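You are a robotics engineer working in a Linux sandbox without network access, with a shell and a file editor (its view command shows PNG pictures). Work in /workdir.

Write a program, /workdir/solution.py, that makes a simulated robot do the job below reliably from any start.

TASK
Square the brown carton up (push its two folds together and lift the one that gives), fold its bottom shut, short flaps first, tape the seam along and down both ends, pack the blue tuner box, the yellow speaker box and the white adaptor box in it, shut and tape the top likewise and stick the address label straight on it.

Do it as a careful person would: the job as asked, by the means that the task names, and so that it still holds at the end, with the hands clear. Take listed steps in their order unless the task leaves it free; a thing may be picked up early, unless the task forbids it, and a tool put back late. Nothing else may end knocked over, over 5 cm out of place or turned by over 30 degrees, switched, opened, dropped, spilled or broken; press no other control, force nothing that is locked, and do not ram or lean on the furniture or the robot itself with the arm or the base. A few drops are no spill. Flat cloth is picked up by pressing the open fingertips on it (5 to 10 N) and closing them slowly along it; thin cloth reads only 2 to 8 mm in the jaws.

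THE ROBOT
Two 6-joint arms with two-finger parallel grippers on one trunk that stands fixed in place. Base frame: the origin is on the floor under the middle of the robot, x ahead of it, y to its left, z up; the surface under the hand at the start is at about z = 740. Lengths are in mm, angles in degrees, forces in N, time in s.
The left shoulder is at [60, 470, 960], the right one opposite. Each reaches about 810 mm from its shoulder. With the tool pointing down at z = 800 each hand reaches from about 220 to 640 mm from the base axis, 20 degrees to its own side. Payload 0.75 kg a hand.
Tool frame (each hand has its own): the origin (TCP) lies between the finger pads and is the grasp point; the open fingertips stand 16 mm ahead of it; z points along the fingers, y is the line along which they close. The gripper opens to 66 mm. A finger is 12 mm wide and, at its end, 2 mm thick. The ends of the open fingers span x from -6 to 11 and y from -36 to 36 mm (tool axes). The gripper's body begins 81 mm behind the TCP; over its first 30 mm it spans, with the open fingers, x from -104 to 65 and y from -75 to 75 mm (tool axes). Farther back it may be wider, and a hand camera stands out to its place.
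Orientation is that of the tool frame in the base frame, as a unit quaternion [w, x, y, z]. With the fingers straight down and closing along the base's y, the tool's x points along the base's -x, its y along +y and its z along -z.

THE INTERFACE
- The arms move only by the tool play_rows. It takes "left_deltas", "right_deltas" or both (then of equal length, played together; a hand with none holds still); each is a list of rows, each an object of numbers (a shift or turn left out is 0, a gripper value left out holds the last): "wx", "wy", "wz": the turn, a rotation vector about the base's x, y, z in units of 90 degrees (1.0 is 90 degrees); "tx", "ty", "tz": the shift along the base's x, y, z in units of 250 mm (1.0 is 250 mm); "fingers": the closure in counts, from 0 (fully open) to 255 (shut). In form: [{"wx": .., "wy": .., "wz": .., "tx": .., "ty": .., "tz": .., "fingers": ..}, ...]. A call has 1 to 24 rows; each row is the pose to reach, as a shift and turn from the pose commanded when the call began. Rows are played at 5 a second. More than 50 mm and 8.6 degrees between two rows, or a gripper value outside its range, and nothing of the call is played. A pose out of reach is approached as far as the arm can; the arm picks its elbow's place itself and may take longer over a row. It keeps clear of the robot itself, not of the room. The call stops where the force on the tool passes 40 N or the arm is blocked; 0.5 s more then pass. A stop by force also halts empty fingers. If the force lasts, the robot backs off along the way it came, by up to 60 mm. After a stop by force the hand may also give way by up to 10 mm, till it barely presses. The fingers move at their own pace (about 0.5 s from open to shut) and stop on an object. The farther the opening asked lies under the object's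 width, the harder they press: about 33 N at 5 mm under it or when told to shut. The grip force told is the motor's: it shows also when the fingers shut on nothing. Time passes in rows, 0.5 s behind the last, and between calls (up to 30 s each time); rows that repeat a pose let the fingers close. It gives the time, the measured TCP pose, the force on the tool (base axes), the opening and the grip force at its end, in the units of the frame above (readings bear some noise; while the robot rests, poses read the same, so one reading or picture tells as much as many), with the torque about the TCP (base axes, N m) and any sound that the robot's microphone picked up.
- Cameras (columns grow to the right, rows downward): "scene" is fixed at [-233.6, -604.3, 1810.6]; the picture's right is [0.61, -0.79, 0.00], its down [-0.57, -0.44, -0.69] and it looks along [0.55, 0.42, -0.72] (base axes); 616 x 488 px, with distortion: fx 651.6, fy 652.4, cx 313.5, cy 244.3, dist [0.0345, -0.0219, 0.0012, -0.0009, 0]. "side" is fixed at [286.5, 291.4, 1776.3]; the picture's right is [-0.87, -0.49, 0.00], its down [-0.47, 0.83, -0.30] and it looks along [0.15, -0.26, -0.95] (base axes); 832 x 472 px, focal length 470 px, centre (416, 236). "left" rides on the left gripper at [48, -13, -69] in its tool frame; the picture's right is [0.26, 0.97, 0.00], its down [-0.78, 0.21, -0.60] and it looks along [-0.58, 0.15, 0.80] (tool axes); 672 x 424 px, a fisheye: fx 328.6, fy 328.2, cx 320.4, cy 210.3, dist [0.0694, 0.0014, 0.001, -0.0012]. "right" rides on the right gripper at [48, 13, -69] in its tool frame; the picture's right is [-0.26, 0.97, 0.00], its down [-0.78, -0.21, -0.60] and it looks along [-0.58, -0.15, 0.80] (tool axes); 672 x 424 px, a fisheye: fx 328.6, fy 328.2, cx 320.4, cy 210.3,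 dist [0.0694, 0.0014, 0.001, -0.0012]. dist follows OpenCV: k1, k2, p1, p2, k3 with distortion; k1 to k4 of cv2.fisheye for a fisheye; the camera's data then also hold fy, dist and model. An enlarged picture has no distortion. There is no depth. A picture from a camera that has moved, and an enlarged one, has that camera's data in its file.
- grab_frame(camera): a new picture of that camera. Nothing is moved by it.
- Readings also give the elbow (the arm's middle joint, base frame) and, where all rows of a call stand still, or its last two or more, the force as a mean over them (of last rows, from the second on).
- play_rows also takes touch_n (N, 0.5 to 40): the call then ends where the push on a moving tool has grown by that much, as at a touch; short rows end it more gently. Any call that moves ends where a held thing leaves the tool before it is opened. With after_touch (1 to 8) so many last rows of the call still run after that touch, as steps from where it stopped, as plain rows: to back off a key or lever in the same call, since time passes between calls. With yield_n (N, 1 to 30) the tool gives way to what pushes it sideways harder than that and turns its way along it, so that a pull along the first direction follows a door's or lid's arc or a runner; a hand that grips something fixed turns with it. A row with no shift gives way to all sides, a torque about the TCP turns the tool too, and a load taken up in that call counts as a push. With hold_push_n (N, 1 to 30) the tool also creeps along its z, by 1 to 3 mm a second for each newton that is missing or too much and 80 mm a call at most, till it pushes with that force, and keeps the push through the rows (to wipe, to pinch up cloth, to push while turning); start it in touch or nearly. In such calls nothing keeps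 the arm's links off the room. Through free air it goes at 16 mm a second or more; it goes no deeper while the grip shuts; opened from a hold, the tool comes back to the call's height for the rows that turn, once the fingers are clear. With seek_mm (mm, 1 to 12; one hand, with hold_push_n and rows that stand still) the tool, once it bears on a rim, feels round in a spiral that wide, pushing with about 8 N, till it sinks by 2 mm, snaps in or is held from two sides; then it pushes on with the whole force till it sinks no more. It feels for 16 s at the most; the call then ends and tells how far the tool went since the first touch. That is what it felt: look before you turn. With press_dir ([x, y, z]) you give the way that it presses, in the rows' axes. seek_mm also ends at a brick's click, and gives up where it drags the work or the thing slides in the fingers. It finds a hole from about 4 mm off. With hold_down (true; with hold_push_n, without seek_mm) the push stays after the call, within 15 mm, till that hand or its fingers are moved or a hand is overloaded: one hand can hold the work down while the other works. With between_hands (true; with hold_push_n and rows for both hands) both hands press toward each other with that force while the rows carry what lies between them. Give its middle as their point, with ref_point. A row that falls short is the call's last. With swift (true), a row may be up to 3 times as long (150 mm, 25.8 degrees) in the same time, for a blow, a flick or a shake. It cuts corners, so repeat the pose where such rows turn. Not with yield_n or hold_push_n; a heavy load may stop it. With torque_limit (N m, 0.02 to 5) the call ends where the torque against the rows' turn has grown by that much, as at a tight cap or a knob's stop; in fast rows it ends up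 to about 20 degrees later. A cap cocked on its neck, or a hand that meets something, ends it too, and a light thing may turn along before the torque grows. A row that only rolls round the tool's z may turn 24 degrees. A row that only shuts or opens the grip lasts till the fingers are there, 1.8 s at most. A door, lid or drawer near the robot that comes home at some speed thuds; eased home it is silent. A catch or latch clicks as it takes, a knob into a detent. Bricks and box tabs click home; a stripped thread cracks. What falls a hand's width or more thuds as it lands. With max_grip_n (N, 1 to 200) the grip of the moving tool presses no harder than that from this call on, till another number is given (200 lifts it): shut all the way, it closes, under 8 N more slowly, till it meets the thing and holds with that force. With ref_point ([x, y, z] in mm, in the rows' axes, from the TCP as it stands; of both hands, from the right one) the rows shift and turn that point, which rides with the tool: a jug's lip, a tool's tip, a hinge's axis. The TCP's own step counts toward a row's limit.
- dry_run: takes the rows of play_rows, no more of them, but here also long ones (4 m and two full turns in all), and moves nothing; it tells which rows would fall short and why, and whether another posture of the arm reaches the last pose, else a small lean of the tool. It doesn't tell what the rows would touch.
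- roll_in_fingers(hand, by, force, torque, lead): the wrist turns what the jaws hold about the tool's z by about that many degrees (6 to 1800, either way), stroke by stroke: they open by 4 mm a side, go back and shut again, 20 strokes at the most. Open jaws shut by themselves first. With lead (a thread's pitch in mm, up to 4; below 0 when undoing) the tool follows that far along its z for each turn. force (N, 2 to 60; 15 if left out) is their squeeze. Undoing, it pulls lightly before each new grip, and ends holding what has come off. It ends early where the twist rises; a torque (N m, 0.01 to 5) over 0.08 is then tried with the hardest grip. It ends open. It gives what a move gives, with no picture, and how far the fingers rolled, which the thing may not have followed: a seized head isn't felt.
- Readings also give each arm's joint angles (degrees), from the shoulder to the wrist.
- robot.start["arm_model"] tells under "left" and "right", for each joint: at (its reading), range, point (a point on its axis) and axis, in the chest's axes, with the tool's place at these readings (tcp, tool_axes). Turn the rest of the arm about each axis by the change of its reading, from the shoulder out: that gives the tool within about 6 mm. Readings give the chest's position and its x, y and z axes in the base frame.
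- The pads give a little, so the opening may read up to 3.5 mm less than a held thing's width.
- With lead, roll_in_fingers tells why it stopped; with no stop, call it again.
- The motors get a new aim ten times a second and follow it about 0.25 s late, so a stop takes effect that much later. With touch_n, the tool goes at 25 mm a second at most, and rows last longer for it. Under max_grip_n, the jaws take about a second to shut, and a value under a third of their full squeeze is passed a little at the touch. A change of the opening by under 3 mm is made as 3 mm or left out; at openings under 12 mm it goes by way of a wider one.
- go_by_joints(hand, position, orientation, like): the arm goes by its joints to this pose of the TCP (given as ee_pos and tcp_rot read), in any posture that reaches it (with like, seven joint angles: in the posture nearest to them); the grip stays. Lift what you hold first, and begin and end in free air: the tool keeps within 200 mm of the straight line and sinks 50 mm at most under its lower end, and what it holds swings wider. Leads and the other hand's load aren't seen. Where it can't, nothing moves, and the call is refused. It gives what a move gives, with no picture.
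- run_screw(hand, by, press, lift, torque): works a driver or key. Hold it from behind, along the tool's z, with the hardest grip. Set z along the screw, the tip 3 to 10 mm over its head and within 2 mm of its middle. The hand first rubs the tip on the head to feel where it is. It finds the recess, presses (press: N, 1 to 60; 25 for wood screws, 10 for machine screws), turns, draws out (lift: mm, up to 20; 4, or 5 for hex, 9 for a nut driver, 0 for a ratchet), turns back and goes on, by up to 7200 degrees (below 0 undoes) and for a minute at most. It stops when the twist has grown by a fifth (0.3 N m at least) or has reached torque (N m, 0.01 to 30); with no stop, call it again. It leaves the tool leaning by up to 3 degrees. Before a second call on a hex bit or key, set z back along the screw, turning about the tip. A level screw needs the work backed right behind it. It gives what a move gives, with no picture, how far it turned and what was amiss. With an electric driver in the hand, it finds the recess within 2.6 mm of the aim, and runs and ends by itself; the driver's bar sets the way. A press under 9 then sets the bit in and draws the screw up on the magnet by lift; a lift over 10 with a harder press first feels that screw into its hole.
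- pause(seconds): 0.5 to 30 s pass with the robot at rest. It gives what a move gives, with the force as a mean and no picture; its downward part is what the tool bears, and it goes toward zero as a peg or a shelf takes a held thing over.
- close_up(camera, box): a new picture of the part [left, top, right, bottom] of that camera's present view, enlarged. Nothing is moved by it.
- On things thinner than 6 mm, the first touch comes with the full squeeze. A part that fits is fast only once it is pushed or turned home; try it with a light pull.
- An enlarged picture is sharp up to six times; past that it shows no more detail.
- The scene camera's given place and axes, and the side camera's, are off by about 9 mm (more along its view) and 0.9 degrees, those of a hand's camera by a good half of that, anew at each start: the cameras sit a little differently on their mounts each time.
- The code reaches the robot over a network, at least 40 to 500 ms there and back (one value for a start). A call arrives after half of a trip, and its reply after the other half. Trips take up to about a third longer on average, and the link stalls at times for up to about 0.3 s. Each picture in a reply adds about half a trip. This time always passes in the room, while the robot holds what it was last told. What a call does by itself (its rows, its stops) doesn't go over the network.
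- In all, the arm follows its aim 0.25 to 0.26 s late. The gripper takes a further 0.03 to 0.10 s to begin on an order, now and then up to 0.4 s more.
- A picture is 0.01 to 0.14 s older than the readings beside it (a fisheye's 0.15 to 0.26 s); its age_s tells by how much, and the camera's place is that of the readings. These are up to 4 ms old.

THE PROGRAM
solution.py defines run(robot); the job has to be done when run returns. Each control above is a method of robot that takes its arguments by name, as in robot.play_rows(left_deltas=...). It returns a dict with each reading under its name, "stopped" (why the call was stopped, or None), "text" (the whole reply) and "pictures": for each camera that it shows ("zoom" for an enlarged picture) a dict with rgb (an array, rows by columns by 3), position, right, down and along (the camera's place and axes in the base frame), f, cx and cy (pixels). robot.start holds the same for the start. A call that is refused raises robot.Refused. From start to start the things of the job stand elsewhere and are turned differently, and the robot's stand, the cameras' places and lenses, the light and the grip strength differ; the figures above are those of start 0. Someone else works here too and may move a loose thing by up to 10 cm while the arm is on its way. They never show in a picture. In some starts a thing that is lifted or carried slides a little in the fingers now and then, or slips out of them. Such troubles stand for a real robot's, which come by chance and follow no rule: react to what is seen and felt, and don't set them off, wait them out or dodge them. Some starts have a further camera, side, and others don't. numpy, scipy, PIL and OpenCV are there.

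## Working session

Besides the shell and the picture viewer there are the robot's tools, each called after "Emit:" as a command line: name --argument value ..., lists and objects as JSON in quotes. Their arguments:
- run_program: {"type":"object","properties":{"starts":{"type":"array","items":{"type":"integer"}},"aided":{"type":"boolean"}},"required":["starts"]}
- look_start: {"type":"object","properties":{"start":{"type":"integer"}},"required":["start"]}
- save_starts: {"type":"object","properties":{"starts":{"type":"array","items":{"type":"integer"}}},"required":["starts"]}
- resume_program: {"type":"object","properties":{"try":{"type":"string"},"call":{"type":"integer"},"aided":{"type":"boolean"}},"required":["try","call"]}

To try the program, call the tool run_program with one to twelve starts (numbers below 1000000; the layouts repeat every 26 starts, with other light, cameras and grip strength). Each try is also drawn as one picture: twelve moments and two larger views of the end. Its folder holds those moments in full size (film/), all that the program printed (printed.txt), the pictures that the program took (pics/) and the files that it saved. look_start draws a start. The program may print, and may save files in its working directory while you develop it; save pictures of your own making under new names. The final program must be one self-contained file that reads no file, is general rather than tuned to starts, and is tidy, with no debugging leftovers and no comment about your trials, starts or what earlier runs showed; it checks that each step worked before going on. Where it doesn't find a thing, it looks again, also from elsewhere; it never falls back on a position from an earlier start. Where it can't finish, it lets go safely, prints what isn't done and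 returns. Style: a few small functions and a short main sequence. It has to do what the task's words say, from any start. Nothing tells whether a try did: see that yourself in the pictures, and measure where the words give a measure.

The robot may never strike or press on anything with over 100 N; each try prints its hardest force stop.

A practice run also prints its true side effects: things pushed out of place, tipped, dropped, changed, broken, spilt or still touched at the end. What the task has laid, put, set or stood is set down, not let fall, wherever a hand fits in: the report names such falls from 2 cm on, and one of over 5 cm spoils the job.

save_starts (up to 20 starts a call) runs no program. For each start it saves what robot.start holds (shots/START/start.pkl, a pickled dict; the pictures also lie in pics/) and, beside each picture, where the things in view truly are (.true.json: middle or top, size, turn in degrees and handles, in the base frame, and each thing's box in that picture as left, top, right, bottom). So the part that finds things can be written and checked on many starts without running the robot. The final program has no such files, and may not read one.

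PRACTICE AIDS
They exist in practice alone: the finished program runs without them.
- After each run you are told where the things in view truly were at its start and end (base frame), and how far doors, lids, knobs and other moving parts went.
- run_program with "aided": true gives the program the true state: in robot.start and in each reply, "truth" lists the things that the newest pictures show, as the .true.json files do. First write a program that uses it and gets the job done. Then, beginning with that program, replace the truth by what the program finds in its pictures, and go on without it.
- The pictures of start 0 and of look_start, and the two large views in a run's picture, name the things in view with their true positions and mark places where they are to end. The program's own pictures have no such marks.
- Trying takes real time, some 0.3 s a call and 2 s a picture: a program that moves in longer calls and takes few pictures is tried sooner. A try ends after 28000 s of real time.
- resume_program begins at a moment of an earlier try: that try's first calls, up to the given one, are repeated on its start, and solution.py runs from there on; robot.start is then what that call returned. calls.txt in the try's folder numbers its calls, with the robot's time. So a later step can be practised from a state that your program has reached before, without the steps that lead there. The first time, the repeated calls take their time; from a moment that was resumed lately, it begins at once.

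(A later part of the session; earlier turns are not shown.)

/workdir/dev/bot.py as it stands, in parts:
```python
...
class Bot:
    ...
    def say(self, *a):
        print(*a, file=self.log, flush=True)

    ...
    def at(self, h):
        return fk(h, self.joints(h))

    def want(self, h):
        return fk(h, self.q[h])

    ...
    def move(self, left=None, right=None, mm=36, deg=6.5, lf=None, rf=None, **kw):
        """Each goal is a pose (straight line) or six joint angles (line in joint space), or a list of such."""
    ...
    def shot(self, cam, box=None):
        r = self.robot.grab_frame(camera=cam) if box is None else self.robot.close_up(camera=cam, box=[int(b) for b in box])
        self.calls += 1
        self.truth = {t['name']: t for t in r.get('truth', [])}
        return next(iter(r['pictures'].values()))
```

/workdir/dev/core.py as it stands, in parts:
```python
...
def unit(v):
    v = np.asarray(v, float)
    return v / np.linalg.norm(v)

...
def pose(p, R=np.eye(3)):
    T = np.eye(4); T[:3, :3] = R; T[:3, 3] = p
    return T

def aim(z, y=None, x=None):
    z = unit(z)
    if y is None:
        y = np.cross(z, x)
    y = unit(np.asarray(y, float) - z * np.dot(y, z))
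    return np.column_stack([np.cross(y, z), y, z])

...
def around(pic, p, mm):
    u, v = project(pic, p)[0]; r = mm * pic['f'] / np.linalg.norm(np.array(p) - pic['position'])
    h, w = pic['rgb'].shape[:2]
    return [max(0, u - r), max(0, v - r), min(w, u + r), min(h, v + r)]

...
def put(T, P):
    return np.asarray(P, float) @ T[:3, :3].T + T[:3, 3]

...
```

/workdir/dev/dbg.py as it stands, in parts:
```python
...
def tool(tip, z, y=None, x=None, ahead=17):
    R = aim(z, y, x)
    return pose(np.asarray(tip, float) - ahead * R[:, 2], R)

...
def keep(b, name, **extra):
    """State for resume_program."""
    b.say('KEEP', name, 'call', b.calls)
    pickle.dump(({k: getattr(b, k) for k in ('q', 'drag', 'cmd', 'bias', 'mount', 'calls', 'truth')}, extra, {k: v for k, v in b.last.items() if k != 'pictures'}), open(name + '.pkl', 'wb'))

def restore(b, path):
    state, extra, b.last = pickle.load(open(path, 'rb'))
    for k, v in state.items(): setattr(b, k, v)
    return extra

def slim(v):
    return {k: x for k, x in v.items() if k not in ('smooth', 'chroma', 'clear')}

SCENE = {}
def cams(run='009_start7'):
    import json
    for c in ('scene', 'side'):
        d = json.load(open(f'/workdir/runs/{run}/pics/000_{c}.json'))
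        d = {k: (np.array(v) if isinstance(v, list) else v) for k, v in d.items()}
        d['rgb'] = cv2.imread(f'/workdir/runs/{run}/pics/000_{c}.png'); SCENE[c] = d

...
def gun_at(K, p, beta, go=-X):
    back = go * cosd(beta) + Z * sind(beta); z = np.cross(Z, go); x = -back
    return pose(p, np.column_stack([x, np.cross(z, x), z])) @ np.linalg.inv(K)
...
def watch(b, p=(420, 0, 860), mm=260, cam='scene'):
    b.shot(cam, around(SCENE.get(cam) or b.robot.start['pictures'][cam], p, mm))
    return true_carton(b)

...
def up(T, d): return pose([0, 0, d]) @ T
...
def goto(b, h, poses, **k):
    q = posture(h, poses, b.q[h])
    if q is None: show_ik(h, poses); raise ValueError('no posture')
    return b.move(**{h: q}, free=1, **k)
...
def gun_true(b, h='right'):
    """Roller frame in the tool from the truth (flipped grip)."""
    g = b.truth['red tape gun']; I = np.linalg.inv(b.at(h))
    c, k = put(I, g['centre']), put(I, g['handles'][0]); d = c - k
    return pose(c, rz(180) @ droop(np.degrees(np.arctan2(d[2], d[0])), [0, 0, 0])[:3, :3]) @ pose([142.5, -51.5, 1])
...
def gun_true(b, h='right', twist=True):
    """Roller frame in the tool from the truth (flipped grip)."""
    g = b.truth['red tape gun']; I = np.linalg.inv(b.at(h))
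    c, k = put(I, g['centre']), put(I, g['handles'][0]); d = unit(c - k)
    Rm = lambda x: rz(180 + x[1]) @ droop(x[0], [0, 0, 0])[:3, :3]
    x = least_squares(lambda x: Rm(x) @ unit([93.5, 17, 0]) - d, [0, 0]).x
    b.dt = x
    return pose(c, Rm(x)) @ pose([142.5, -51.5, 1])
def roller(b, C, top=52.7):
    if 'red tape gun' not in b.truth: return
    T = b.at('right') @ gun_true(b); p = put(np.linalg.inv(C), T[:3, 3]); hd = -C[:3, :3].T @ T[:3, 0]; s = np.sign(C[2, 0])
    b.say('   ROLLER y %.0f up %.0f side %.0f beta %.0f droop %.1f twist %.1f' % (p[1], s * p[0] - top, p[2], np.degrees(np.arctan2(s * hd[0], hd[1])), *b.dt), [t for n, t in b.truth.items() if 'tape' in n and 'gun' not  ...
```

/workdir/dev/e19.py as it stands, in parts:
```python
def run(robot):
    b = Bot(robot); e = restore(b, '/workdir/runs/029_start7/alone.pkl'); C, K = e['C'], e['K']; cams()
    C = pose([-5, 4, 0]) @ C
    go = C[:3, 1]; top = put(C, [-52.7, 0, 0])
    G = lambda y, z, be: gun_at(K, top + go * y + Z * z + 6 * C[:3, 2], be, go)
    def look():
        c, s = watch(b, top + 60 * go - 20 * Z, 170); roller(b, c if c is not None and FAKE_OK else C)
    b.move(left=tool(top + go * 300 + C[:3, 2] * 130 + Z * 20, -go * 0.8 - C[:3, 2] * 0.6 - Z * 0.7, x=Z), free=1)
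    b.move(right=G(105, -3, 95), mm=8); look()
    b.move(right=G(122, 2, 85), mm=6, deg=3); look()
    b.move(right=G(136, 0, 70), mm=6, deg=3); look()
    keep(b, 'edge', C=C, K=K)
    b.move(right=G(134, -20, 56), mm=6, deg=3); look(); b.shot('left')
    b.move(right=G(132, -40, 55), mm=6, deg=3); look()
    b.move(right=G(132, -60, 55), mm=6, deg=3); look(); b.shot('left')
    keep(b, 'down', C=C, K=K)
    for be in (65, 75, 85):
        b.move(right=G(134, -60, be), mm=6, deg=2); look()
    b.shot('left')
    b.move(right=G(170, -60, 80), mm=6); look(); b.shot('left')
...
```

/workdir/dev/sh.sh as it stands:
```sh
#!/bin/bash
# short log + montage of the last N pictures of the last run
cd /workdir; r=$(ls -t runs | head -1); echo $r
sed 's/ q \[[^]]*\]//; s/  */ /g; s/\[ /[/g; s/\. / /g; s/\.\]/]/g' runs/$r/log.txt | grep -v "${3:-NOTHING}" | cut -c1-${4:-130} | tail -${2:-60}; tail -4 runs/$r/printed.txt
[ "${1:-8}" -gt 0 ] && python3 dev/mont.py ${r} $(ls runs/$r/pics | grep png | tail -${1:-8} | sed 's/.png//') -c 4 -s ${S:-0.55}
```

View /tmp/m.png

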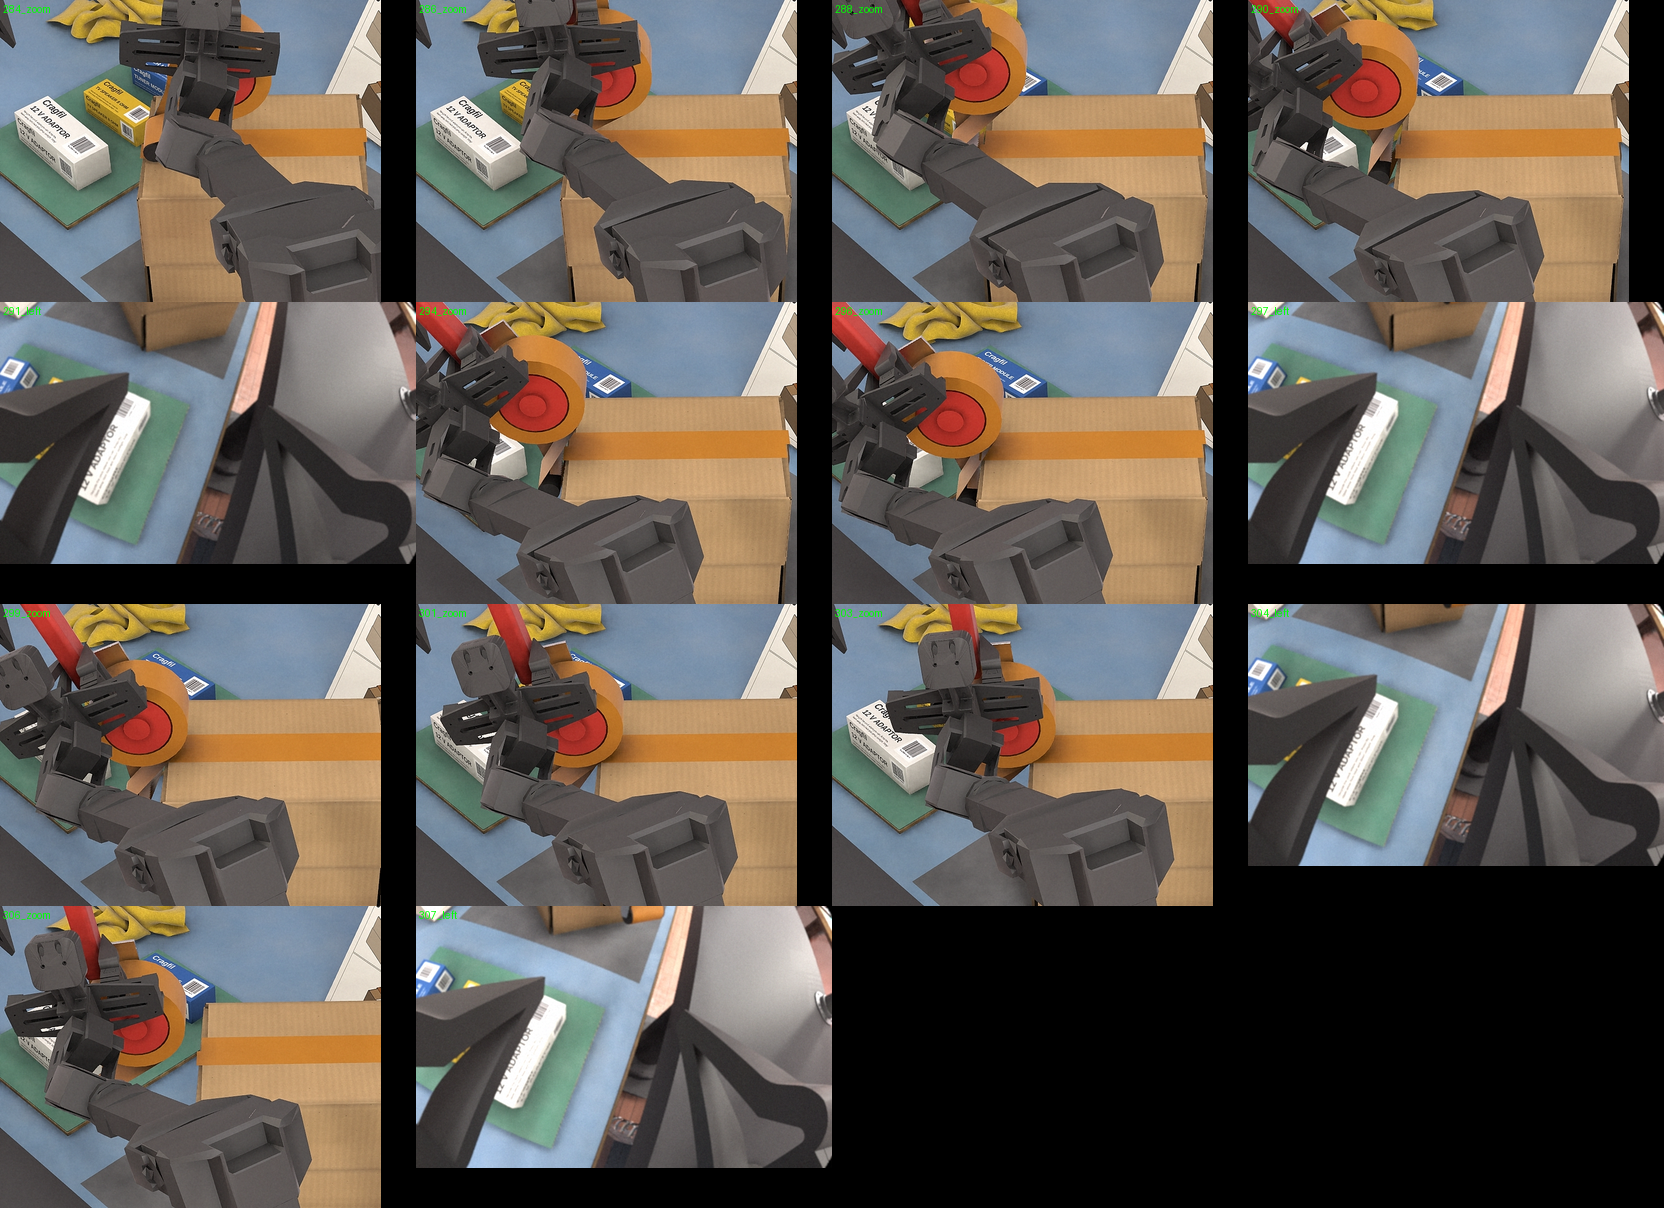

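```bash
cd /workdir/dev
cat >> dbg.py <<'EOF'
def cam_at(b, h, eye, at, down=-Z):
    """Tool pose that puts the hand's camera at eye looking at a point."""
    z = unit(np.asarray(at, float) - eye); return pose(eye, aim(z, y=down)) @ np.linalg.inv(b.mount[h])
EOF
cat > e20.py <<'EOF'
def run(robot):
    b = Bot(robot); e = restore(b, '/workdir/runs/029_start7/alone.pkl'); C, K = e['C'], e['K']; cams()
    C = pose([-5, 4, 0]) @ C
    go = C[:3, 1]; top = put(C, [-52.7, 0, 0])
    G = lambda y, z, be: gun_at(K, top + go * y + Z * z + 6 * C[:3, 2], be, go)
    def look():
        c, s = watch(b, top + 60 * go - 20 * Z, 170); roller(b, c if c is not None and FAKE_OK else C)
    z = -go * 0.75 - C[:3, 2] * 0.65 - Z * 0.7
    b.move(left=tool(top + go * 290 + C[:3, 2] * 150 - Z * 0, z, x=go), free=1)
    b.move(right=G(100, -3, 90), mm=8); look()
    b.move(right=G(116, 0, 75), mm=6, deg=3); look()
    b.move(right=G(126, 0, 60), mm=6, deg=3); look()
    b.move(right=G(126, -20, 52), mm=6, deg=3); look(); b.shot('left')
    b.move(right=G(120, -40, 50), mm=6, deg=3); look()
    b.move(right=G(114, -60, 50), mm=6, deg=3); look(); b.shot('left')
    keep(b, 'down', C=C, K=K)
    for y in (130, 150, 175, 200, 230):
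        b.move(right=G(y, -55, 50), mm=8); look()
        if y == 175: b.shot('left')
    b.move(right=G(200, 60, 70), mm=15); b.move(right=G(-100, 100, 90), mm=25); b.shot('left')
    b.shot('side', around(SCENE['side'], top, 200))
    keep(b, 'taped', C=C, K=K)
FAKE_OK = 'fake' not in os.getcwd()
EOF
./mk.sh core.py arm.py see.py bot.py steps.py dbg.py e20.py; python3 fake.py | grep '#\|Err\|ik\|K '
```

```text
  #228 n=7 l q [ -5. -11. 146.  64.  65. -72.] low 178 tip 161 white 107 | 307
  #229 n=9 r q [ 67.  18.  99.  32. -38. -29.] low 292 tip 292 feeder 319 | 256
  #231 n=12 r q [ 74.  21.  92.  42. -39. -54.] low 303 tip 303 white 316 | 208
  #233 n=11 r q [ 80.  27.  85.  49. -40. -75.] low 295 tip 295 white 300 | 167
  #235 n=7 r q [ 82.  31.  83.  49. -42. -82.] low 267 tip 267 white 275 | 141
  #238 n=4 r q [ 82.  33.  85.  46. -44. -80.] low 242 tip 242 white 259 | 130
  #240 n=4 r q [ 81.  34.  87.  43. -46. -76.] low 222 tip 222 white 245 | 122
  #243 n=3 r q [ 83.  35.  84.  46. -46. -80.] low 224 tip 224 white 246 | 119
  #245 n=3 r q [ 85.  37.  80.  50. -46. -83.] low 227 tip 227 white 246 | 115
  #247 n=4 r q [ 87.  40.  75.  54. -46. -87.] low 227 tip 227 white 245 | 110
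  #250 n=4 r q [ 89.  44.  68.  58. -46. -92.] low 227 tip 227 white 247 | 107
  #252 n=4 r q [ 92.  48.  60.  63. -46. -99.] low 227 tip 227 white 251 | 105
  #254 n=12 r q [ 84.  28.  69.  69. -37. -89.] low 240 tip 240 white 263 | 183
  #255 n=15 r q [ 38.   8.  92. -29. -19.  28.] low 365 tip 365 feeder 353 | 452
```

Emit:
resume_program --try "029_start7" --call 227 --aided true

```text
start 7: the program ran to its end; ended at 462 s after 30 calls; force stops 2, the hardest at 40 N; side effects: spares gun is still touched; picture: runs/031_start7/film.png
truly, at the start (base frame, mm): brown carton middle [391.0, 70.0, 742.0], turned -90.0 degrees; blue tuner box middle [547.0, 318.0, 768.0], turned -86.0 degrees; brown carton inside top [346.0, 70.0, 829.0], turned -90.0 degrees; yellow speaker box middle [452.0, 317.0, 766.0], turned -89.0 degrees; white adaptor box middle [352.0, 316.0, 772.0], turned -92.0 degrees; address label middle [513.0, -354.0, 823.0], turned -95.0 degrees; brown carton back wall middle [391.0, -100.0, 752.0], turned to 178.0 degrees (shut 90.0, open 0.0); brown carton back bottom flap middle [298.0, -100.0, 752.0], turned to 0.1 degrees (shut 90.0, open 0.0); brown carton right wall middle [392.0, -135.0, 745.0], turned to 2.0 degrees (shut 90.0, open 0.0); brown carton right bottom flap middle [302.0, -136.0, 745.0], turned to -0.1 degrees (shut 90.0, open 0.0); brown carton back top flap middle [485.0, -99.0, 752.0], turned to 0.1 degrees (shut 90.0, open 0.0); order board middle [442.0, 317.0, 744.0], turned -89.0 degrees; brown carton right top flap middle [482.0, -135.0, 745.0], turned to -0.1 degrees (shut 90.0, open 0.0); brown carton front bottom flap middle [297.0, 69.0, 742.0], turned to -0.0 degrees (shut 90.0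, open 0.0); brown carton left wall middle [390.0, 105.0, 749.0], turned to 2.0 degrees (shut 90.0, open 0.0); brown carton left bottom flap middle [300.0, 105.0, 749.0], turned to 0.1 degrees (shut 90.0, open 0.0)
truly, at the end (base frame, mm): brown carton middle [361.0, -71.0, 876.0], turned -42.0 degrees; blue tuner box middle [547.0, 318.0, 768.0], turned -86.0 degrees; brown carton inside top [419.0, -7.0, 921.0], turned -42.0 degrees; yellow speaker box middle [452.0, 317.0, 766.0], turned -89.0 degrees; white adaptor box middle [352.0, 316.0, 772.0], turned -92.0 degrees; address label middle [513.0, -354.0, 823.0], turned -95.0 degrees; red tape gun middle [232.0, 169.0, 939.0], turned -59.0 degrees; brown carton left wall middle [331.0, 73.0, 876.0], turned to 88.3 degrees (shut 90.0, open 0.0); brown carton left bottom flap middle [362.0, 43.0, 919.0], turned to 95.3 degrees (shut 90.0, open 0.0); order board middle [442.0, 317.0, 744.0], turned -89.0 degrees; brown carton left top flap middle [330.0, 73.0, 787.0], turned to -0.9 degrees (shut 90.0, open 0.0); brown carton back bottom flap middle [452.0, 22.0, 927.0], turned to 90.5 degrees (shut 90.0, open 0.0); brown carton front bottom flap middle [390.0, -39.0, 927.0], turned to 90.4 degrees (shut 90.0, open 0.0); brown carton back wall middle [481.0, 54.0, 876.0], turned to 91.7 degrees (shut 90.0, open 0.0); brown carton back top flap middle [481.0, 54.0, 783.0], turned to 0.6 degrees (shut 90.0, open 0.0); brown carton front top flap middle [362.0, -71.0, 783.0], turned to 1.2 degrees (shut 90.0, open 0.0)
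truly, parts that move: brown carton back wall turns from 90 (shut) to 0 (open) degrees: 178 at the start, 91.7 to 178 on the way, 91.7 at the end; brown carton back bottom flap turns from 90 (shut) to 0 (open) degrees: 0.1 at the start, 0.1 to 90.6 on the way, 90.5 at the end; brown carton right wall turns from 90 (shut) to 0 (open) degrees: 2 at the start, 2 to 88.3 on the way, 88.3 at the end; brown carton right bottom flap turns from 90 (shut) to 0 (open) degrees: -0.1 at the start, -0.1 to 100 on the way, 99.7 at the end; brown carton back top flap turns from 90 (shut) to 0 (open) degrees: 0.1 at the start, 0.1 to 1 on the way, 0.6 at the end; brown carton right top flap turns from 90 (shut) to 0 (open) degrees: -0.1 at the start, -0.1 to -0.1 on the way, -0.1 at the end; brown carton front bottom flap turns from 90 (shut) to 0 (open) degrees: -0 at the start, -0 to 90.4 on the way, 90.4 at the end; brown carton left wall turns from 90 (shut) to 0 (open) degrees: 2 at the start, 2 to 88.3 on the way, 88.3 at the end
```

```bash
cd /workdir/dev; S=0.62 ./sh.sh 16 80 'NOTHING' 170
```

```text
031_start7
 #228 t=425 l [290 327 940] err [-1.2 2.2 0.8] [0.2 -0.2 -0 ] F [-8 -0 0] gap 65.7 
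 #229 t=428 r [362 53 1130] err [1.9 -3.8 12 ] [1.6 -0.4 -0.4] F [-2 -10 1] gap 21.8 ['heard: rip, rip']
 TRUE mid [407 2 876] x [0 0 -100] y [-73 69 0] wall 88.3 b:90 95 91 100 t:- -1 - - res 0.6
 ROLLER y 104 up 11 side -3 beta 93 droop -9.5 twist 1.9 
 #231 t=431 r [314 99 1134] err [2.9 -4 11.2] [0.7 -1.2 -0.6] F [-2 -11 0] gap 21.7 
 TRUE mid [407 2 877] x [0 -0 -100] y [-73 69 -0] wall 88.3 b:90 95 91 100 t:- -1 1 - res 0.6
 ROLLER y 109 up 10 side -1 beta 75 droop -8.9 twist 0.2 
 #233 t=435 r [268 140 1122] err [0.4 -3 10.3] [0.7 -1 -0.3] F [-2 -11 1] gap 21.7 
 TRUE mid [410 -1 877] x [0 -0 -100] y [-73 69 -0] wall 88.3 b:90 95 91 100 t:- -1 1 - res 0.6
 ROLLER y 131 up -0 side -7 beta 61 droop -9.9 twist 0.8 
 #235 t=438 r [249 159 1079] err [-0.1 -1.4 -1.3] [0.2 0.7 -0.1] F [-1 -13 -3] gap 21.7 
 TRUE mid [413 -4 876] x [0 0 -100] y [-73 68 -0] wall 88.3 b:90 95 91 100 t:- -1 1 - res 0.7
 ROLLER y 133 up -22 side -7 beta 53 droop -9.2 twist -0.2 
 #238 t=441 r [246 159 1068] err [-3.4 -0.8 10.5] [0.9 -0.6 0.4] F [-1 4 5] gap 21.7 ['heard: snap']
 TRUE mid [418 -4 877] x [0 -0 -100] y [-74 67 -0] wall 88.3 b:90 95 90 100 t:- -1 1 - res 0.6
 ROLLER y 134 up -32 side -5 beta 50 droop -9.2 twist 0.1 
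 #240 t=444 r [244 157 1063] err [-9.5 1.1 26.2] [1.4 -2.5 0.9] F [-3 6 11] gap 21.7 ['heard: rip, snap']
 TRUE mid [421 -8 876] x [0 0 -100] y [-74 67 -0] wall 88.3 b:90 95 90 100 t:- -1 1 - res 0.5
 ROLLER y 133 up -33 side -4 beta 49 droop -10.3 twist -0.6 
KEEP down call 242
 #243 t=446 r [243 164 1040] err [0.5 -2.5 -2.1] [0.4 0.6 -0.1] F [-1 -14 -2] gap 21.7 
 TRUE mid [421 -9 876] x [0 -0 -100] y [-74 67 -0] wall 88.3 b:90 95 90 100 t:- -1 1 - res 0.6
 ROLLER y 146 up -58 side -8 beta 51 droop -9.8 twist 0.1 
 #245 t=448 r [229 178 1043] err [1.7 -2.2 0.7] [0.5 0.5 0.1] F [-1 -14 -2] gap 21.7 
 TRUE mid [421 -9 876] x [0 -0 -100] y [-74 67 -0] wall 88.3 b:90 95 90 100 t:- -1 1 - res 0.6
 ROLLER y 166 up -57 side -10 beta 51 droop -10.9 twist 0.1 
 #247 t=451 r [209 196 1039] err [0.1 -1.6 -2.7] [0.1 0.5 0.1] F [-0 -15 -2] gap 21.7 
 TRUE mid [421 -9 876] x [0 -0 -100] y [-74 67 -0] wall 88.3 b:90 95 90 100 t:- -1 1 - res 0.6
 ROLLER y 192 up -59 side -9 beta 51 droop -10.3 twist 0.7 
 #250 t=454 r [191 212 1042] err [0.7 -2.2 -0.5] [0.4 0.4 0.2] F [0 -16 -2] gap 21.7 
 TRUE mid [421 -9 876] x [0 -0 -100] y [-74 67 -0] wall 88.3 b:90 95 90 100 t:- -1 1 - res 0.6
 ROLLER y 215 up -56 side -8 beta 50 droop -10.1 twist -0.3 
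 #252 t=456 r [170 233 1043] err [0.9 -1.5 0.5] [0.4 0.5 0.2] F [1 -18 -2] gap 21.7 
 TRUE mid [421 -9 876] x [0 -0 -100] y [-74 67 -0] wall 88.3 b:90 95 90 - t:- -1 1 - res 0.6
 ROLLER y 246 up -57 side -7 beta 51 droop -10.5 twist 0.0 
 #254 t=459 r [186 225 1006] err [-51.6 54 -174.5] [-15.1 -9.6 0.7] F [0 -13 -3] gap 21.7 stopped in row 5 (right hand): the force on the tool passed its limit at 40 N (t
 #255 t=460 r [207 209 966] err [-300.1 287.7 -255.3] [-30.3 -21.3 2.5] F [-0 -10 -2] gap 21.7 stopped in row 4 (right hand): the force on the tool passed its limit at 40
KEEP taped call 257
/workdir/runs/031_start7 16 (2060, 1208)
```

View /tmp/m.png

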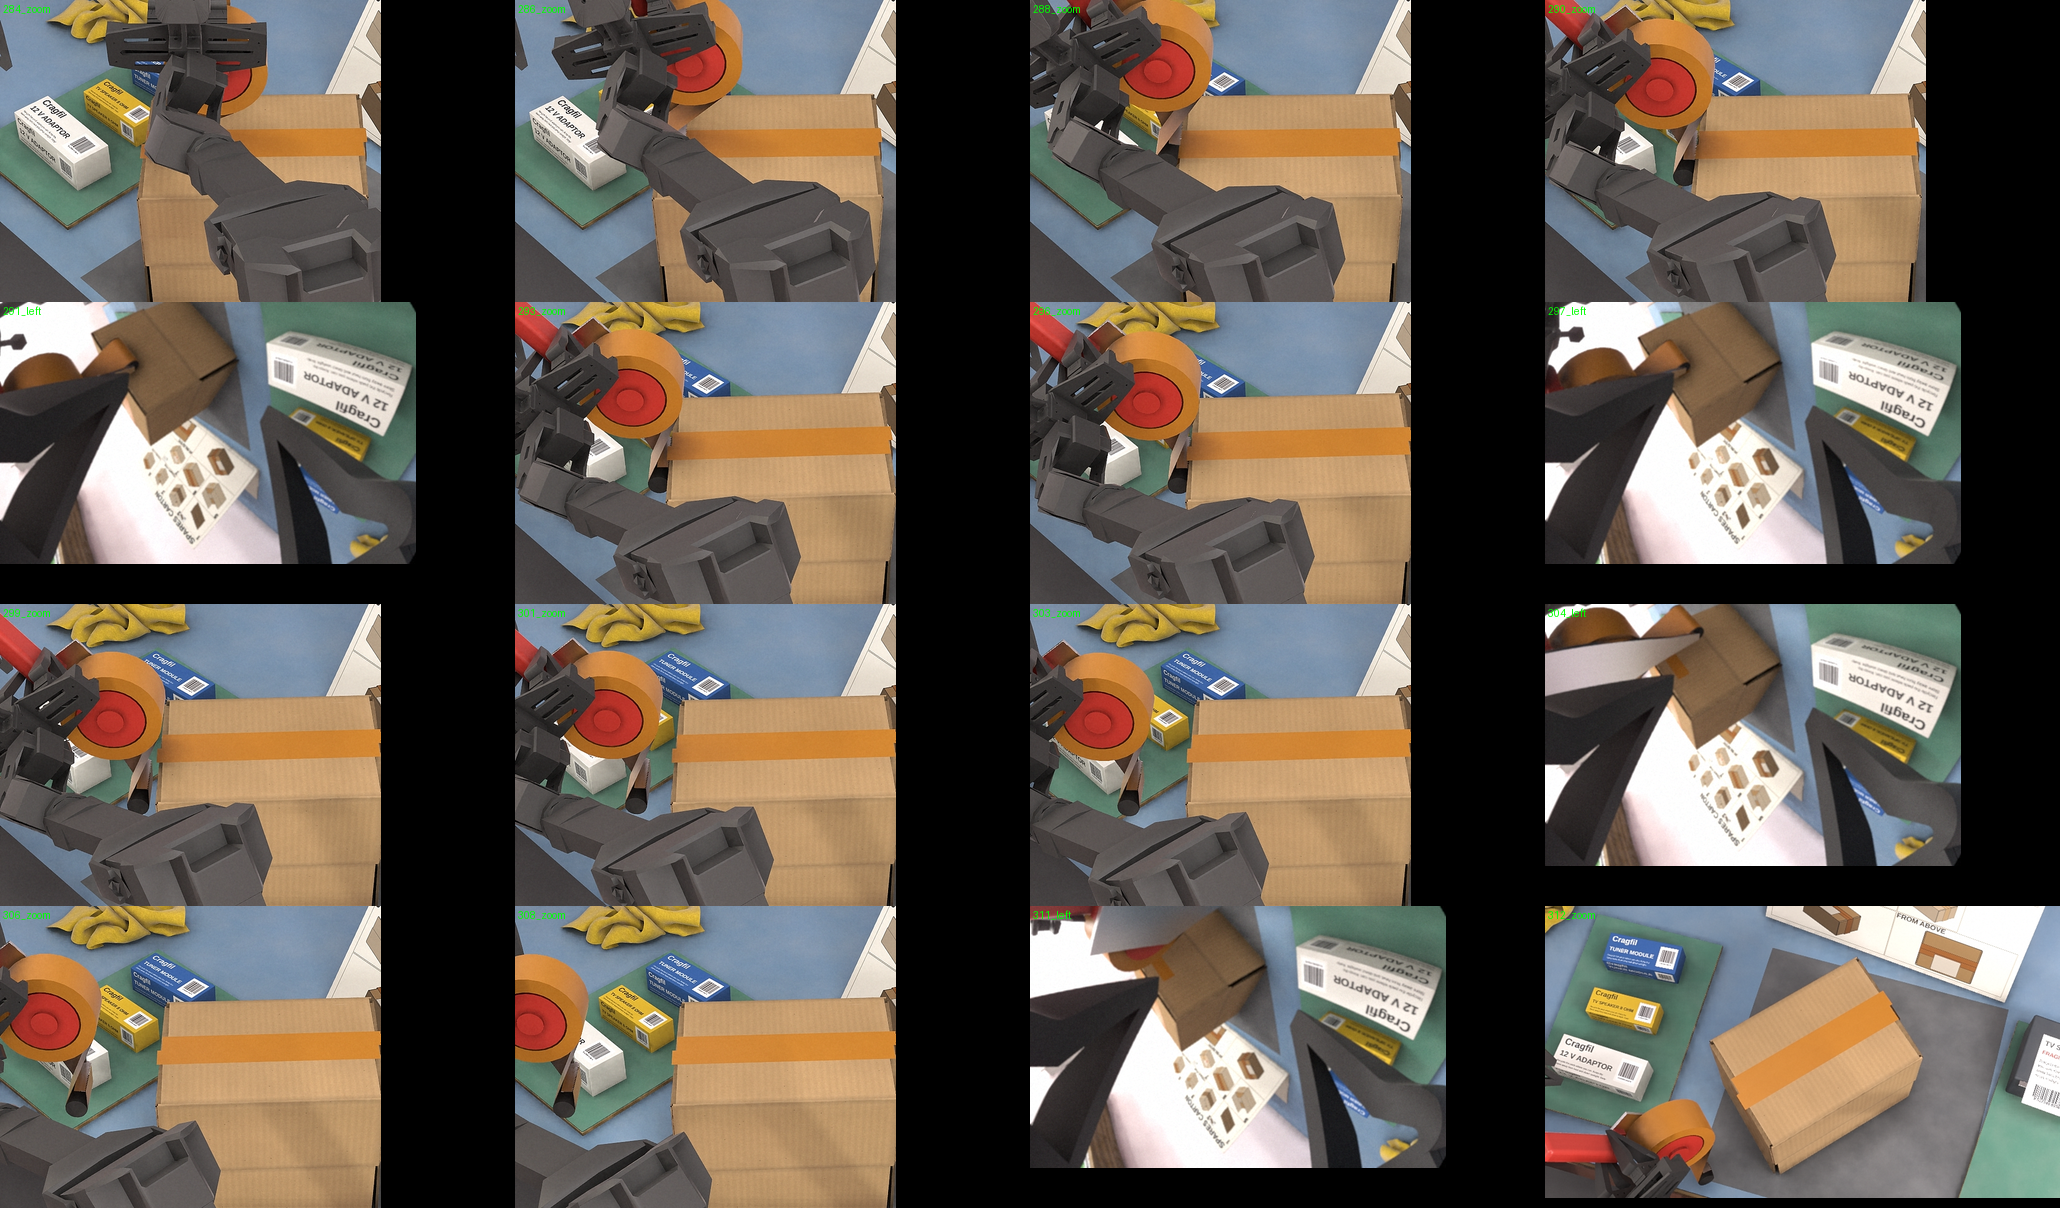

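```bash
cd /workdir; tail -8 runs/031_start7/calls.txt | cut -c1-600; grep '#25[245]' runs/031_start7/log.txt | cut -c1-300; python3 - <<'EOF'
import cv2
im=cv2.imread('runs/031_start7/film.png'); print(im.shape)
h,w=im.shape[:2]; cv2.imwrite('/tmp/m.png', im[int(h*0.52):])
EOF
```

```text
250 453.9 s play_rows
251 454.3 s close_up
252 456.2 s play_rows
253 456.6 s close_up
254 458.6 s play_rows
255 460.1 s play_rows
256 460.5 s grab_frame
257 461.1 s close_up
  #252 t=456 r [ 170.  233. 1043.] err [ 0.9 -1.5  0.5] [0.4 0.5 0.2] F [  1. -18.  -2.] gap 21.7 q [ 91.  48.  61.  63. -46. -98.]  
  #254 t=459 r [ 186.  225. 1006.] err [ -51.6   54.  -174.5] [-15.1  -9.6   0.7] F [  0. -13.  -3.] gap 21.7 q [ 90.  48.  65.  63. -44. -93.] stopped in row 5 (right hand): the force on the tool passed its limit at 40 N (the reading 
  #255 t=460 r [207. 209. 966.] err [-300.1  287.7 -255.3] [-30.3 -21.3   2.5] F [ -0. -10.  -2.] gap 21.7 q [ 88.  47.  71.  59. -44. -85.] stopped in row 4 (right hand): the force on the tool passed its limit at 40 N (the reading 
(1000, 1280, 3)
```

View /tmp/m.png

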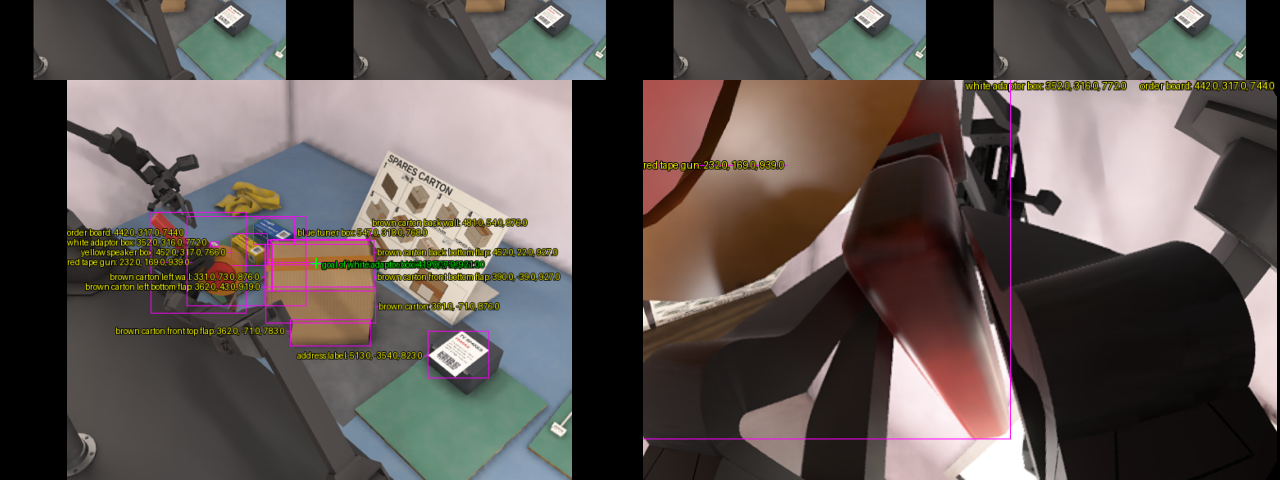

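```bash
cd /workdir/dev; cat > e21.py <<'EOF'
def run(robot):
    b = Bot(robot); e = restore(b, '/workdir/runs/031_start7/down.pkl'); C, K = e['C'], e['K']; cams()
    go = C[:3, 1]; top = put(C, [-52.7, 0, 0])
    G = lambda y, z, be: gun_at(K, top + go * y + Z * z + 6 * C[:3, 2], be, go)
    b.move(right=G(230, -55, 50), mm=8)
    b.shot('scene', around(SCENE['scene'], top + go * 230 - Z * 30, 70)); roller(b, C)
    for k in range(4):
        ok = b.move(right=G(200, 60, 70), mm=(15, 8, 4, 2)[k]); b.say(b.last['text'][:1500] if not ok else '')
        if ok: break
    b.move(right=G(-60, 120, 90), mm=12)
    eye = top + go * 260 + C[:3, 2] * 60 + Z * 20
    T = cam_at(b, 'left', eye, top + go * 110 - Z * 40, down=Z)
    goto(b, 'left', [T]); b.shot('left'); b.shot('left', [220, 110, 420, 310])
    r = top + go * -60 + Z * 140
    T = cam_at(b, 'left', r + C[:3, 2] * 200 + go * 20 + Z * 20, r, down=Z)
    b.move(left=up(b.want('left'), 80)); goto(b, 'left', [T]); b.shot('left')
    b.shot('scene', around(SCENE['scene'], r, 70))
FAKE_OK = 'fake' not in os.getcwd()
EOF
./mk.sh core.py arm.py see.py bot.py steps.py dbg.py e21.py; python3 fake.py | grep '#\|Err\|ik\|K '
```

```text
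  #243 n=15 r q [ 92.  48.  60.  63. -46. -99.] low 223 tip 223 white 243 | 105
  #245 n=12 r q [ 84.  28.  69.  69. -37. -89.] low 240 tip 240 white 263 | 183
  #246 n=28 r q [ 44.   7.  90. -14. -14.  14.] low 365 tip 365 white 355 | 428
  #247 n=11 l q [ 50.  -3. 130.  20.  23. -46.] low 176 tip 130 white 74 | 233
  #250 n=3 l q [ 50. -11. 121.  12.  39. -37.] low 223 tip 181 white 161 | 192
  ik [ 519.   56. 1079.] [-45. -59. -67.] NoneTraceback (most recent call last):
  File "/workdir/dev/fake.py", line 44, in <module>
    S.run(fake)
    ~~~~~^^^^^^
  File "/workdir/solution.py", line 618, in run
    b.move(left=up(b.want('left'), 80)); goto(b, 'left', [T]); b.shot('left')
                                         ~~~~^^^^^^^^^^^^^^^^
  File "/workdir/solution.py", line 568, in goto
    if q is None: show_ik(h, poses); raise ValueError('no posture')
                                     ^^^^^^^^^^^^^^^^^^^^^^^^^^^^^^
ValueError: no posture
```

```bash
cd /workdir/dev; python3 - <<'EOF'
s=open('e21.py').read()
s=s[:s.index("    r = top + go * -60")]+'''    r = np.array([330., 60, 1090]); n = unit([-0.3, -1, 0.15])
    b.move(left=up(b.want('left'), 80))
    b.move(left=np.array([40, -40, 130, 0, 30, 0.]))
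    T = pose(r, aim(n, x=-Z)) @ np.linalg.inv(K)
    goto(b, 'right', [T], mm=15)
    T = cam_at(b, 'left', r - n * 170 + Z * 20, r + Z * 20, down=Z)
    goto(b, 'left', [T]); v = b.look('left'); b.shot('scene')
    F = b.at('right') @ (gun_true(b) if FAKE_OK else K)
    pickle.dump((slim(v), F), open('view.pkl', 'wb'))
FAKE_OK = 'fake' not in os.getcwd()
'''
open('e21.py','w').write(s)
EOF
./mk.sh core.py arm.py see.py bot.py steps.py dbg.py e21.py; python3 fake.py | grep '#\|Err\|ik\|K '
```

```text
  #243 n=15 r q [ 92.  48.  60.  63. -46. -99.] low 223 tip 223 white 243 | 105
  #245 n=12 r q [ 84.  28.  69.  69. -37. -89.] low 240 tip 240 white 263 | 183
  #246 n=28 r q [ 44.   7.  90. -14. -14.  14.] low 365 tip 365 white 355 | 428
  #247 n=11 l q [ 50.  -3. 130.  20.  23. -46.] low 176 tip 130 white 74 | 233
  #250 n=3 l q [ 50. -11. 121.  12.  39. -37.] low 223 tip 181 white 161 | 192
  #251 n=8 l q [ 40. -40. 130.   0.  30.   0.] low 289 tip 252 white 219 | 294
  #252 n=20 r q [ 55.  17.  63.  59.  22. -57.] low 429 tip 429 feeder 388 | 165
  #253 n=17 l q [  25.    5.   96.   63.   77. -112.] low 327 tip 323 white 272 | 71
```

Emit:
resume_program --try "031_start7" --call 242 --aided true

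```text
start 7: the program ran to its end; ended at 479 s after 16 calls; force stops 6, the hardest at 40 N; side effects: spares gun is still touched; picture: runs/032_start7/film.png
truly, at the start (base frame, mm): brown carton middle [391.0, 70.0, 742.0], turned -90.0 degrees; blue tuner box middle [547.0, 318.0, 768.0], turned -86.0 degrees; brown carton inside top [346.0, 70.0, 829.0], turned -90.0 degrees; yellow speaker box middle [452.0, 317.0, 766.0], turned -89.0 degrees; white adaptor box middle [352.0, 316.0, 772.0], turned -92.0 degrees; address label middle [513.0, -354.0, 823.0], turned -95.0 degrees; brown carton back wall middle [391.0, -100.0, 752.0], turned to 178.0 degrees (shut 90.0, open 0.0); brown carton back bottom flap middle [298.0, -100.0, 752.0], turned to 0.1 degrees (shut 90.0, open 0.0); brown carton right wall middle [392.0, -135.0, 745.0], turned to 2.0 degrees (shut 90.0, open 0.0); brown carton right bottom flap middle [302.0, -136.0, 745.0], turned to -0.1 degrees (shut 90.0, open 0.0); brown carton back top flap middle [485.0, -99.0, 752.0], turned to 0.1 degrees (shut 90.0, open 0.0); order board middle [442.0, 317.0, 744.0], turned -89.0 degrees; brown carton right top flap middle [482.0, -135.0, 745.0], turned to -0.1 degrees (shut 90.0, open 0.0); brown carton front bottom flap middle [297.0, 69.0, 742.0], turned to -0.0 degrees (shut 90.0, open 0.0); brown carton left wall middle [390.0, 105.0, 749.0], turned to 2.0 degrees (shut 90.0, open 0.0); brown carton left bottom flap middle [300.0, 105.0, 749.0], turned to 0.1 degrees (shut 90.0, open 0.0)
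truly, at the end (base frame, mm): brown carton middle [361.0, -71.0, 876.0], turned -42.0 degrees; blue tuner box middle [547.0, 318.0, 768.0], turned -86.0 degrees; brown carton inside top [419.0, -7.0, 921.0], turned -42.0 degrees; yellow speaker box middle [452.0, 317.0, 766.0], turned -89.0 degrees; white adaptor box middle [352.0, 316.0, 772.0], turned -92.0 degrees; address label middle [513.0, -354.0, 823.0], turned -95.0 degrees; red tape gun middle [276.0, 152.0, 902.0], turned -64.0 degrees; brown carton left wall middle [331.0, 73.0, 876.0], turned to 88.3 degrees (shut 90.0, open 0.0); brown carton left bottom flap middle [362.0, 43.0, 919.0], turned to 95.3 degrees (shut 90.0, open 0.0); brown carton left top flap middle [330.0, 73.0, 787.0], turned to -0.9 degrees (shut 90.0, open 0.0); brown carton back bottom flap middle [452.0, 22.0, 927.0], turned to 90.5 degrees (shut 90.0, open 0.0); brown carton front bottom flap middle [390.0, -39.0, 927.0], turned to 90.4 degrees (shut 90.0, open 0.0); brown carton back wall middle [481.0, 54.0, 876.0], turned to 91.7 degrees (shut 90.0, open 0.0); order board middle [442.0, 317.0, 744.0], turned -89.0 degrees; brown carton right bottom flap middle [481.0, -61.0, 916.0], turned to 99.7 degrees (shut 90.0, open 0.0); brown carton back top flap middle [481.0, 54.0, 783.0], turned to 0.6 degrees (shut 90.0, open 0.0)
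truly, parts that move: brown carton back wall turns from 90 (shut) to 0 (open) degrees: 178 at the start, 91.7 to 178 on the way, 91.7 at the end; brown carton back bottom flap turns from 90 (shut) to 0 (open) degrees: 0.1 at the start, 0.1 to 90.6 on the way, 90.5 at the end; brown carton right wall turns from 90 (shut) to 0 (open) degrees: 2 at the start, 2 to 88.3 on the way, 88.3 at the end; brown carton right bottom flap turns from 90 (shut) to 0 (open) degrees: -0.1 at the start, -0.1 to 100 on the way, 99.7 at the end; brown carton back top flap turns from 90 (shut) to 0 (open) degrees: 0.1 at the start, 0.1 to 1 on the way, 0.6 at the end; brown carton right top flap turns from 90 (shut) to 0 (open) degrees: -0.1 at the start, -0.1 to -0.1 on the way, -0.1 at the end; brown carton front bottom flap turns from 90 (shut) to 0 (open) degrees: -0 at the start, -0 to 90.4 on the way, 90.4 at the end; brown carton left wall turns from 90 (shut) to 0 (open) degrees: 2 at the start, 2 to 88.3 on the way, 88.3 at the end
```

```bash
cd /workdir; cut -c1-420 runs/032_start7/log.txt | grep -v '^left\|^chest' | head -70; python3 dev/mont.py 032_start7 $(ls runs/032_start7/pics | grep png | tail -5 | sed 's/.png//') -c 3 -s 0.9
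```

```text
  #243 t=449 r [ 169.  232. 1042.] err [ 0.3 -2.4 -0. ] [0.3 0.3 0.1] F [  2. -17.  -2.] gap 21.7 q [ 91.  48.  61.  63. -46. -98.]  
   ROLLER y 225 up -56 side -9 beta 50 droop -10.4 twist -0.4 
  #245 t=451 r [ 187.  225. 1010.] err [ -50.1   53.9 -170.4] [-14.9  -9.7   0.4] F [  2. -10.  -2.] gap 21.7 q [ 90.  47.  65.  63. -44. -93.] stopped in row 5 (right hand): the force on the tool passed its limit at 40 N (the reading 
time: 451.3
right_ee_pos: [176.7, 222.8, 1016.2]
right_tcp_rot: [0.724, -0.481, 0.488, 0.081]
right_force: [1.7, -9.5, -2.3]
right_ft_torque: [0.05, 0.17, 0.24]
right_finger_gap: 21.7
right_grip_force: 28.3
right_joint angles: [90.9, 47.3, 0.0, 65.2, 61.4, -46.8, -92.5]
right_elbow: [56.0, -209.1, 1118.8]
right joints allow a turn about the tool's z of: [260.0, -80.0]
stops so far: 2, the hardest at 40 N
stopped in row 5 (right hand): the force on the tool passed its limit at 40 N (the readings are from after the stop); the commanded pose is now the measured one
  #246 t=453 r [ 195.  223. 1002.] err [ -42.5   52.3 -179.3] [-14.7  -7.2   0.8] F [ 1.  2. -2.] gap 21.7 q [ 89.  47.  65.  64. -43. -91.] stopped in row 6 (right hand): the force on the tool passed its limit at 40 N (the reading 
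time: 453.4
right_ee_pos: [185.1, 221.5, 1008.9]
right_tcp_rot: [0.714, -0.477, 0.504, 0.094]
right_force: [0.8, 1.7, -2.4]
right_ft_torque: [0.06, 0.22, 0.17]
right_finger_gap: 21.7
right_grip_force: 28.0
right_joint angles: [90.1, 47.3, 0.0, 66.0, 61.7, -45.7, -90.1]
right_elbow: [60.0, -209.0, 1120.1]
right joints allow a turn about the tool's z of: [260.0, -80.0]
stops so far: 3, the hardest at 40 N
stopped in row 6 (right hand): the force on the tool passed its limit at 40 N (the readings are from after the stop); the commanded pose is now the measured one
  #247 t=456 r [202. 221. 995.] err [-14.2  23.3 -96.6] [-7.4 -1.8  0.3] F [ 0. -2. -2.] gap 21.7 q [ 88.  47.  66.  64. -42. -89.] stopped in row 10 (right hand): the force on the tool passed its limit at 40 N (the readin 
time: 456.2
right_ee_pos: [192.2, 218.9, 1000.6]
right_tcp_rot: [0.705, -0.477, 0.515, 0.1]
right_force: [0.3, -2.3, -2.2]
right_ft_torque: [0.19, 0.07, 0.1]
right_finger_gap: 21.7
right_grip_force: 28.1
right_joint angles: [89.4, 47.1, 0.0, 67.0, 61.9, -45.0, -88.4]
right_elbow: [63.1, -210.1, 1119.9]
right joints allow a turn about the tool's z of: [260.0, -80.0]
stops so far: 4, the hardest at 40 N
stopped in row 10 (right hand): the force on the tool passed its limit at 40 N (the readings are from after the stop); the commanded pose is now the measured one
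  #248 t=461 r [207. 218. 988.] err [ -3.3   9.5 -52.5] [-3.7  0.4  0.2] F [ 1. -3. -2.] gap 21.7 q [ 88.  47.  67.  64. -42. -87.] stopped in row 19 (right hand): the force on the tool passed its limit at 40 N (the readin 
time: 460.8
right_ee_pos: [197.1, 216.5, 994.1]
right_tcp_rot: [0.697, -0.476, 0.525, 0.107]
right_force: [1.0, -2.7, -2.1]
right_ft_torque: [0.22, 0.01, -0.07]
right_finger_gap: 21.7
right_grip_force: 27.8
right_joint angles: [88.8, 46.9, 0.0, 68.0, 62.0, -44.2, -86.7]
right_elbow: [64.8, -210.0, 1121.1]
right joints allow a turn about the tool's z of: [260.0, -80.0]
stops so far: 5, the hardest at 40 N
stopped in row 19 (right hand): the force on the tool passed its limit at 40 N (the readings are from after the stop); the commanded pose is now the measured one
  #249 t=463 r [225. 202. 950.] err [-148.7  149.5 -193.7] [-19.2  -8.3   1.7] F [ -0. -12.  -2.] gap 21.7 q [ 86.  47.  73.  61. -41. -81.] stopped in row 5 (right hand): the force on the tool passed its limit at 40 N (the reading 
  #250 t=466 l [311. 185. 916.] err [23.  31.2 -2.3] [ 2.6 -1.2  0.5] F [ 2. -4.  0.] gap 65.7 q [ 44.  -4. 130.  20.  25. -51.] stopped in row 11 (left hand): the force on the tool passed its limit at 40 N (the reading 
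  #253 t=469 l [310. 184. 997.] err [-1.1 -1.   1.4] [-0.5  0.2  0.2] F [ 1.  0. -6.] gap 65.7 q [ 44. -12. 121.  13.  41. -43.]  
  #254 t=471 l [ 311.  260. 1134.] err [ 1.1 -0.2  5.3] [-0.3 -0.3 -0.1] F [ 5. -5.  4.] gap 65.7 q [ 40. -40. 129.   1.  30.  -1.]  
  #255 t=473 r [265. 208. 944.] err [-100.4   99.9 -301.8] [-18.2 -14.  -14.3] F [0. 3. 1.] gap 16.8 q [ 80.  47.  70.  63. -29. -76.] stopped in row 7 (right hand): the arm was blocked; the commanded pose is now the measured 
  #256 t=478 l [ 358.  139. 1099.] err [ 3.  -1.3  2.3] [ 0.4 -0.4  0.2] F [-10.   4.  -3.] gap 65.7 q [  25.    6.   95.   63.   77. -111.]  
/workdir/runs/032_start7 5 (1812, 1208)
```

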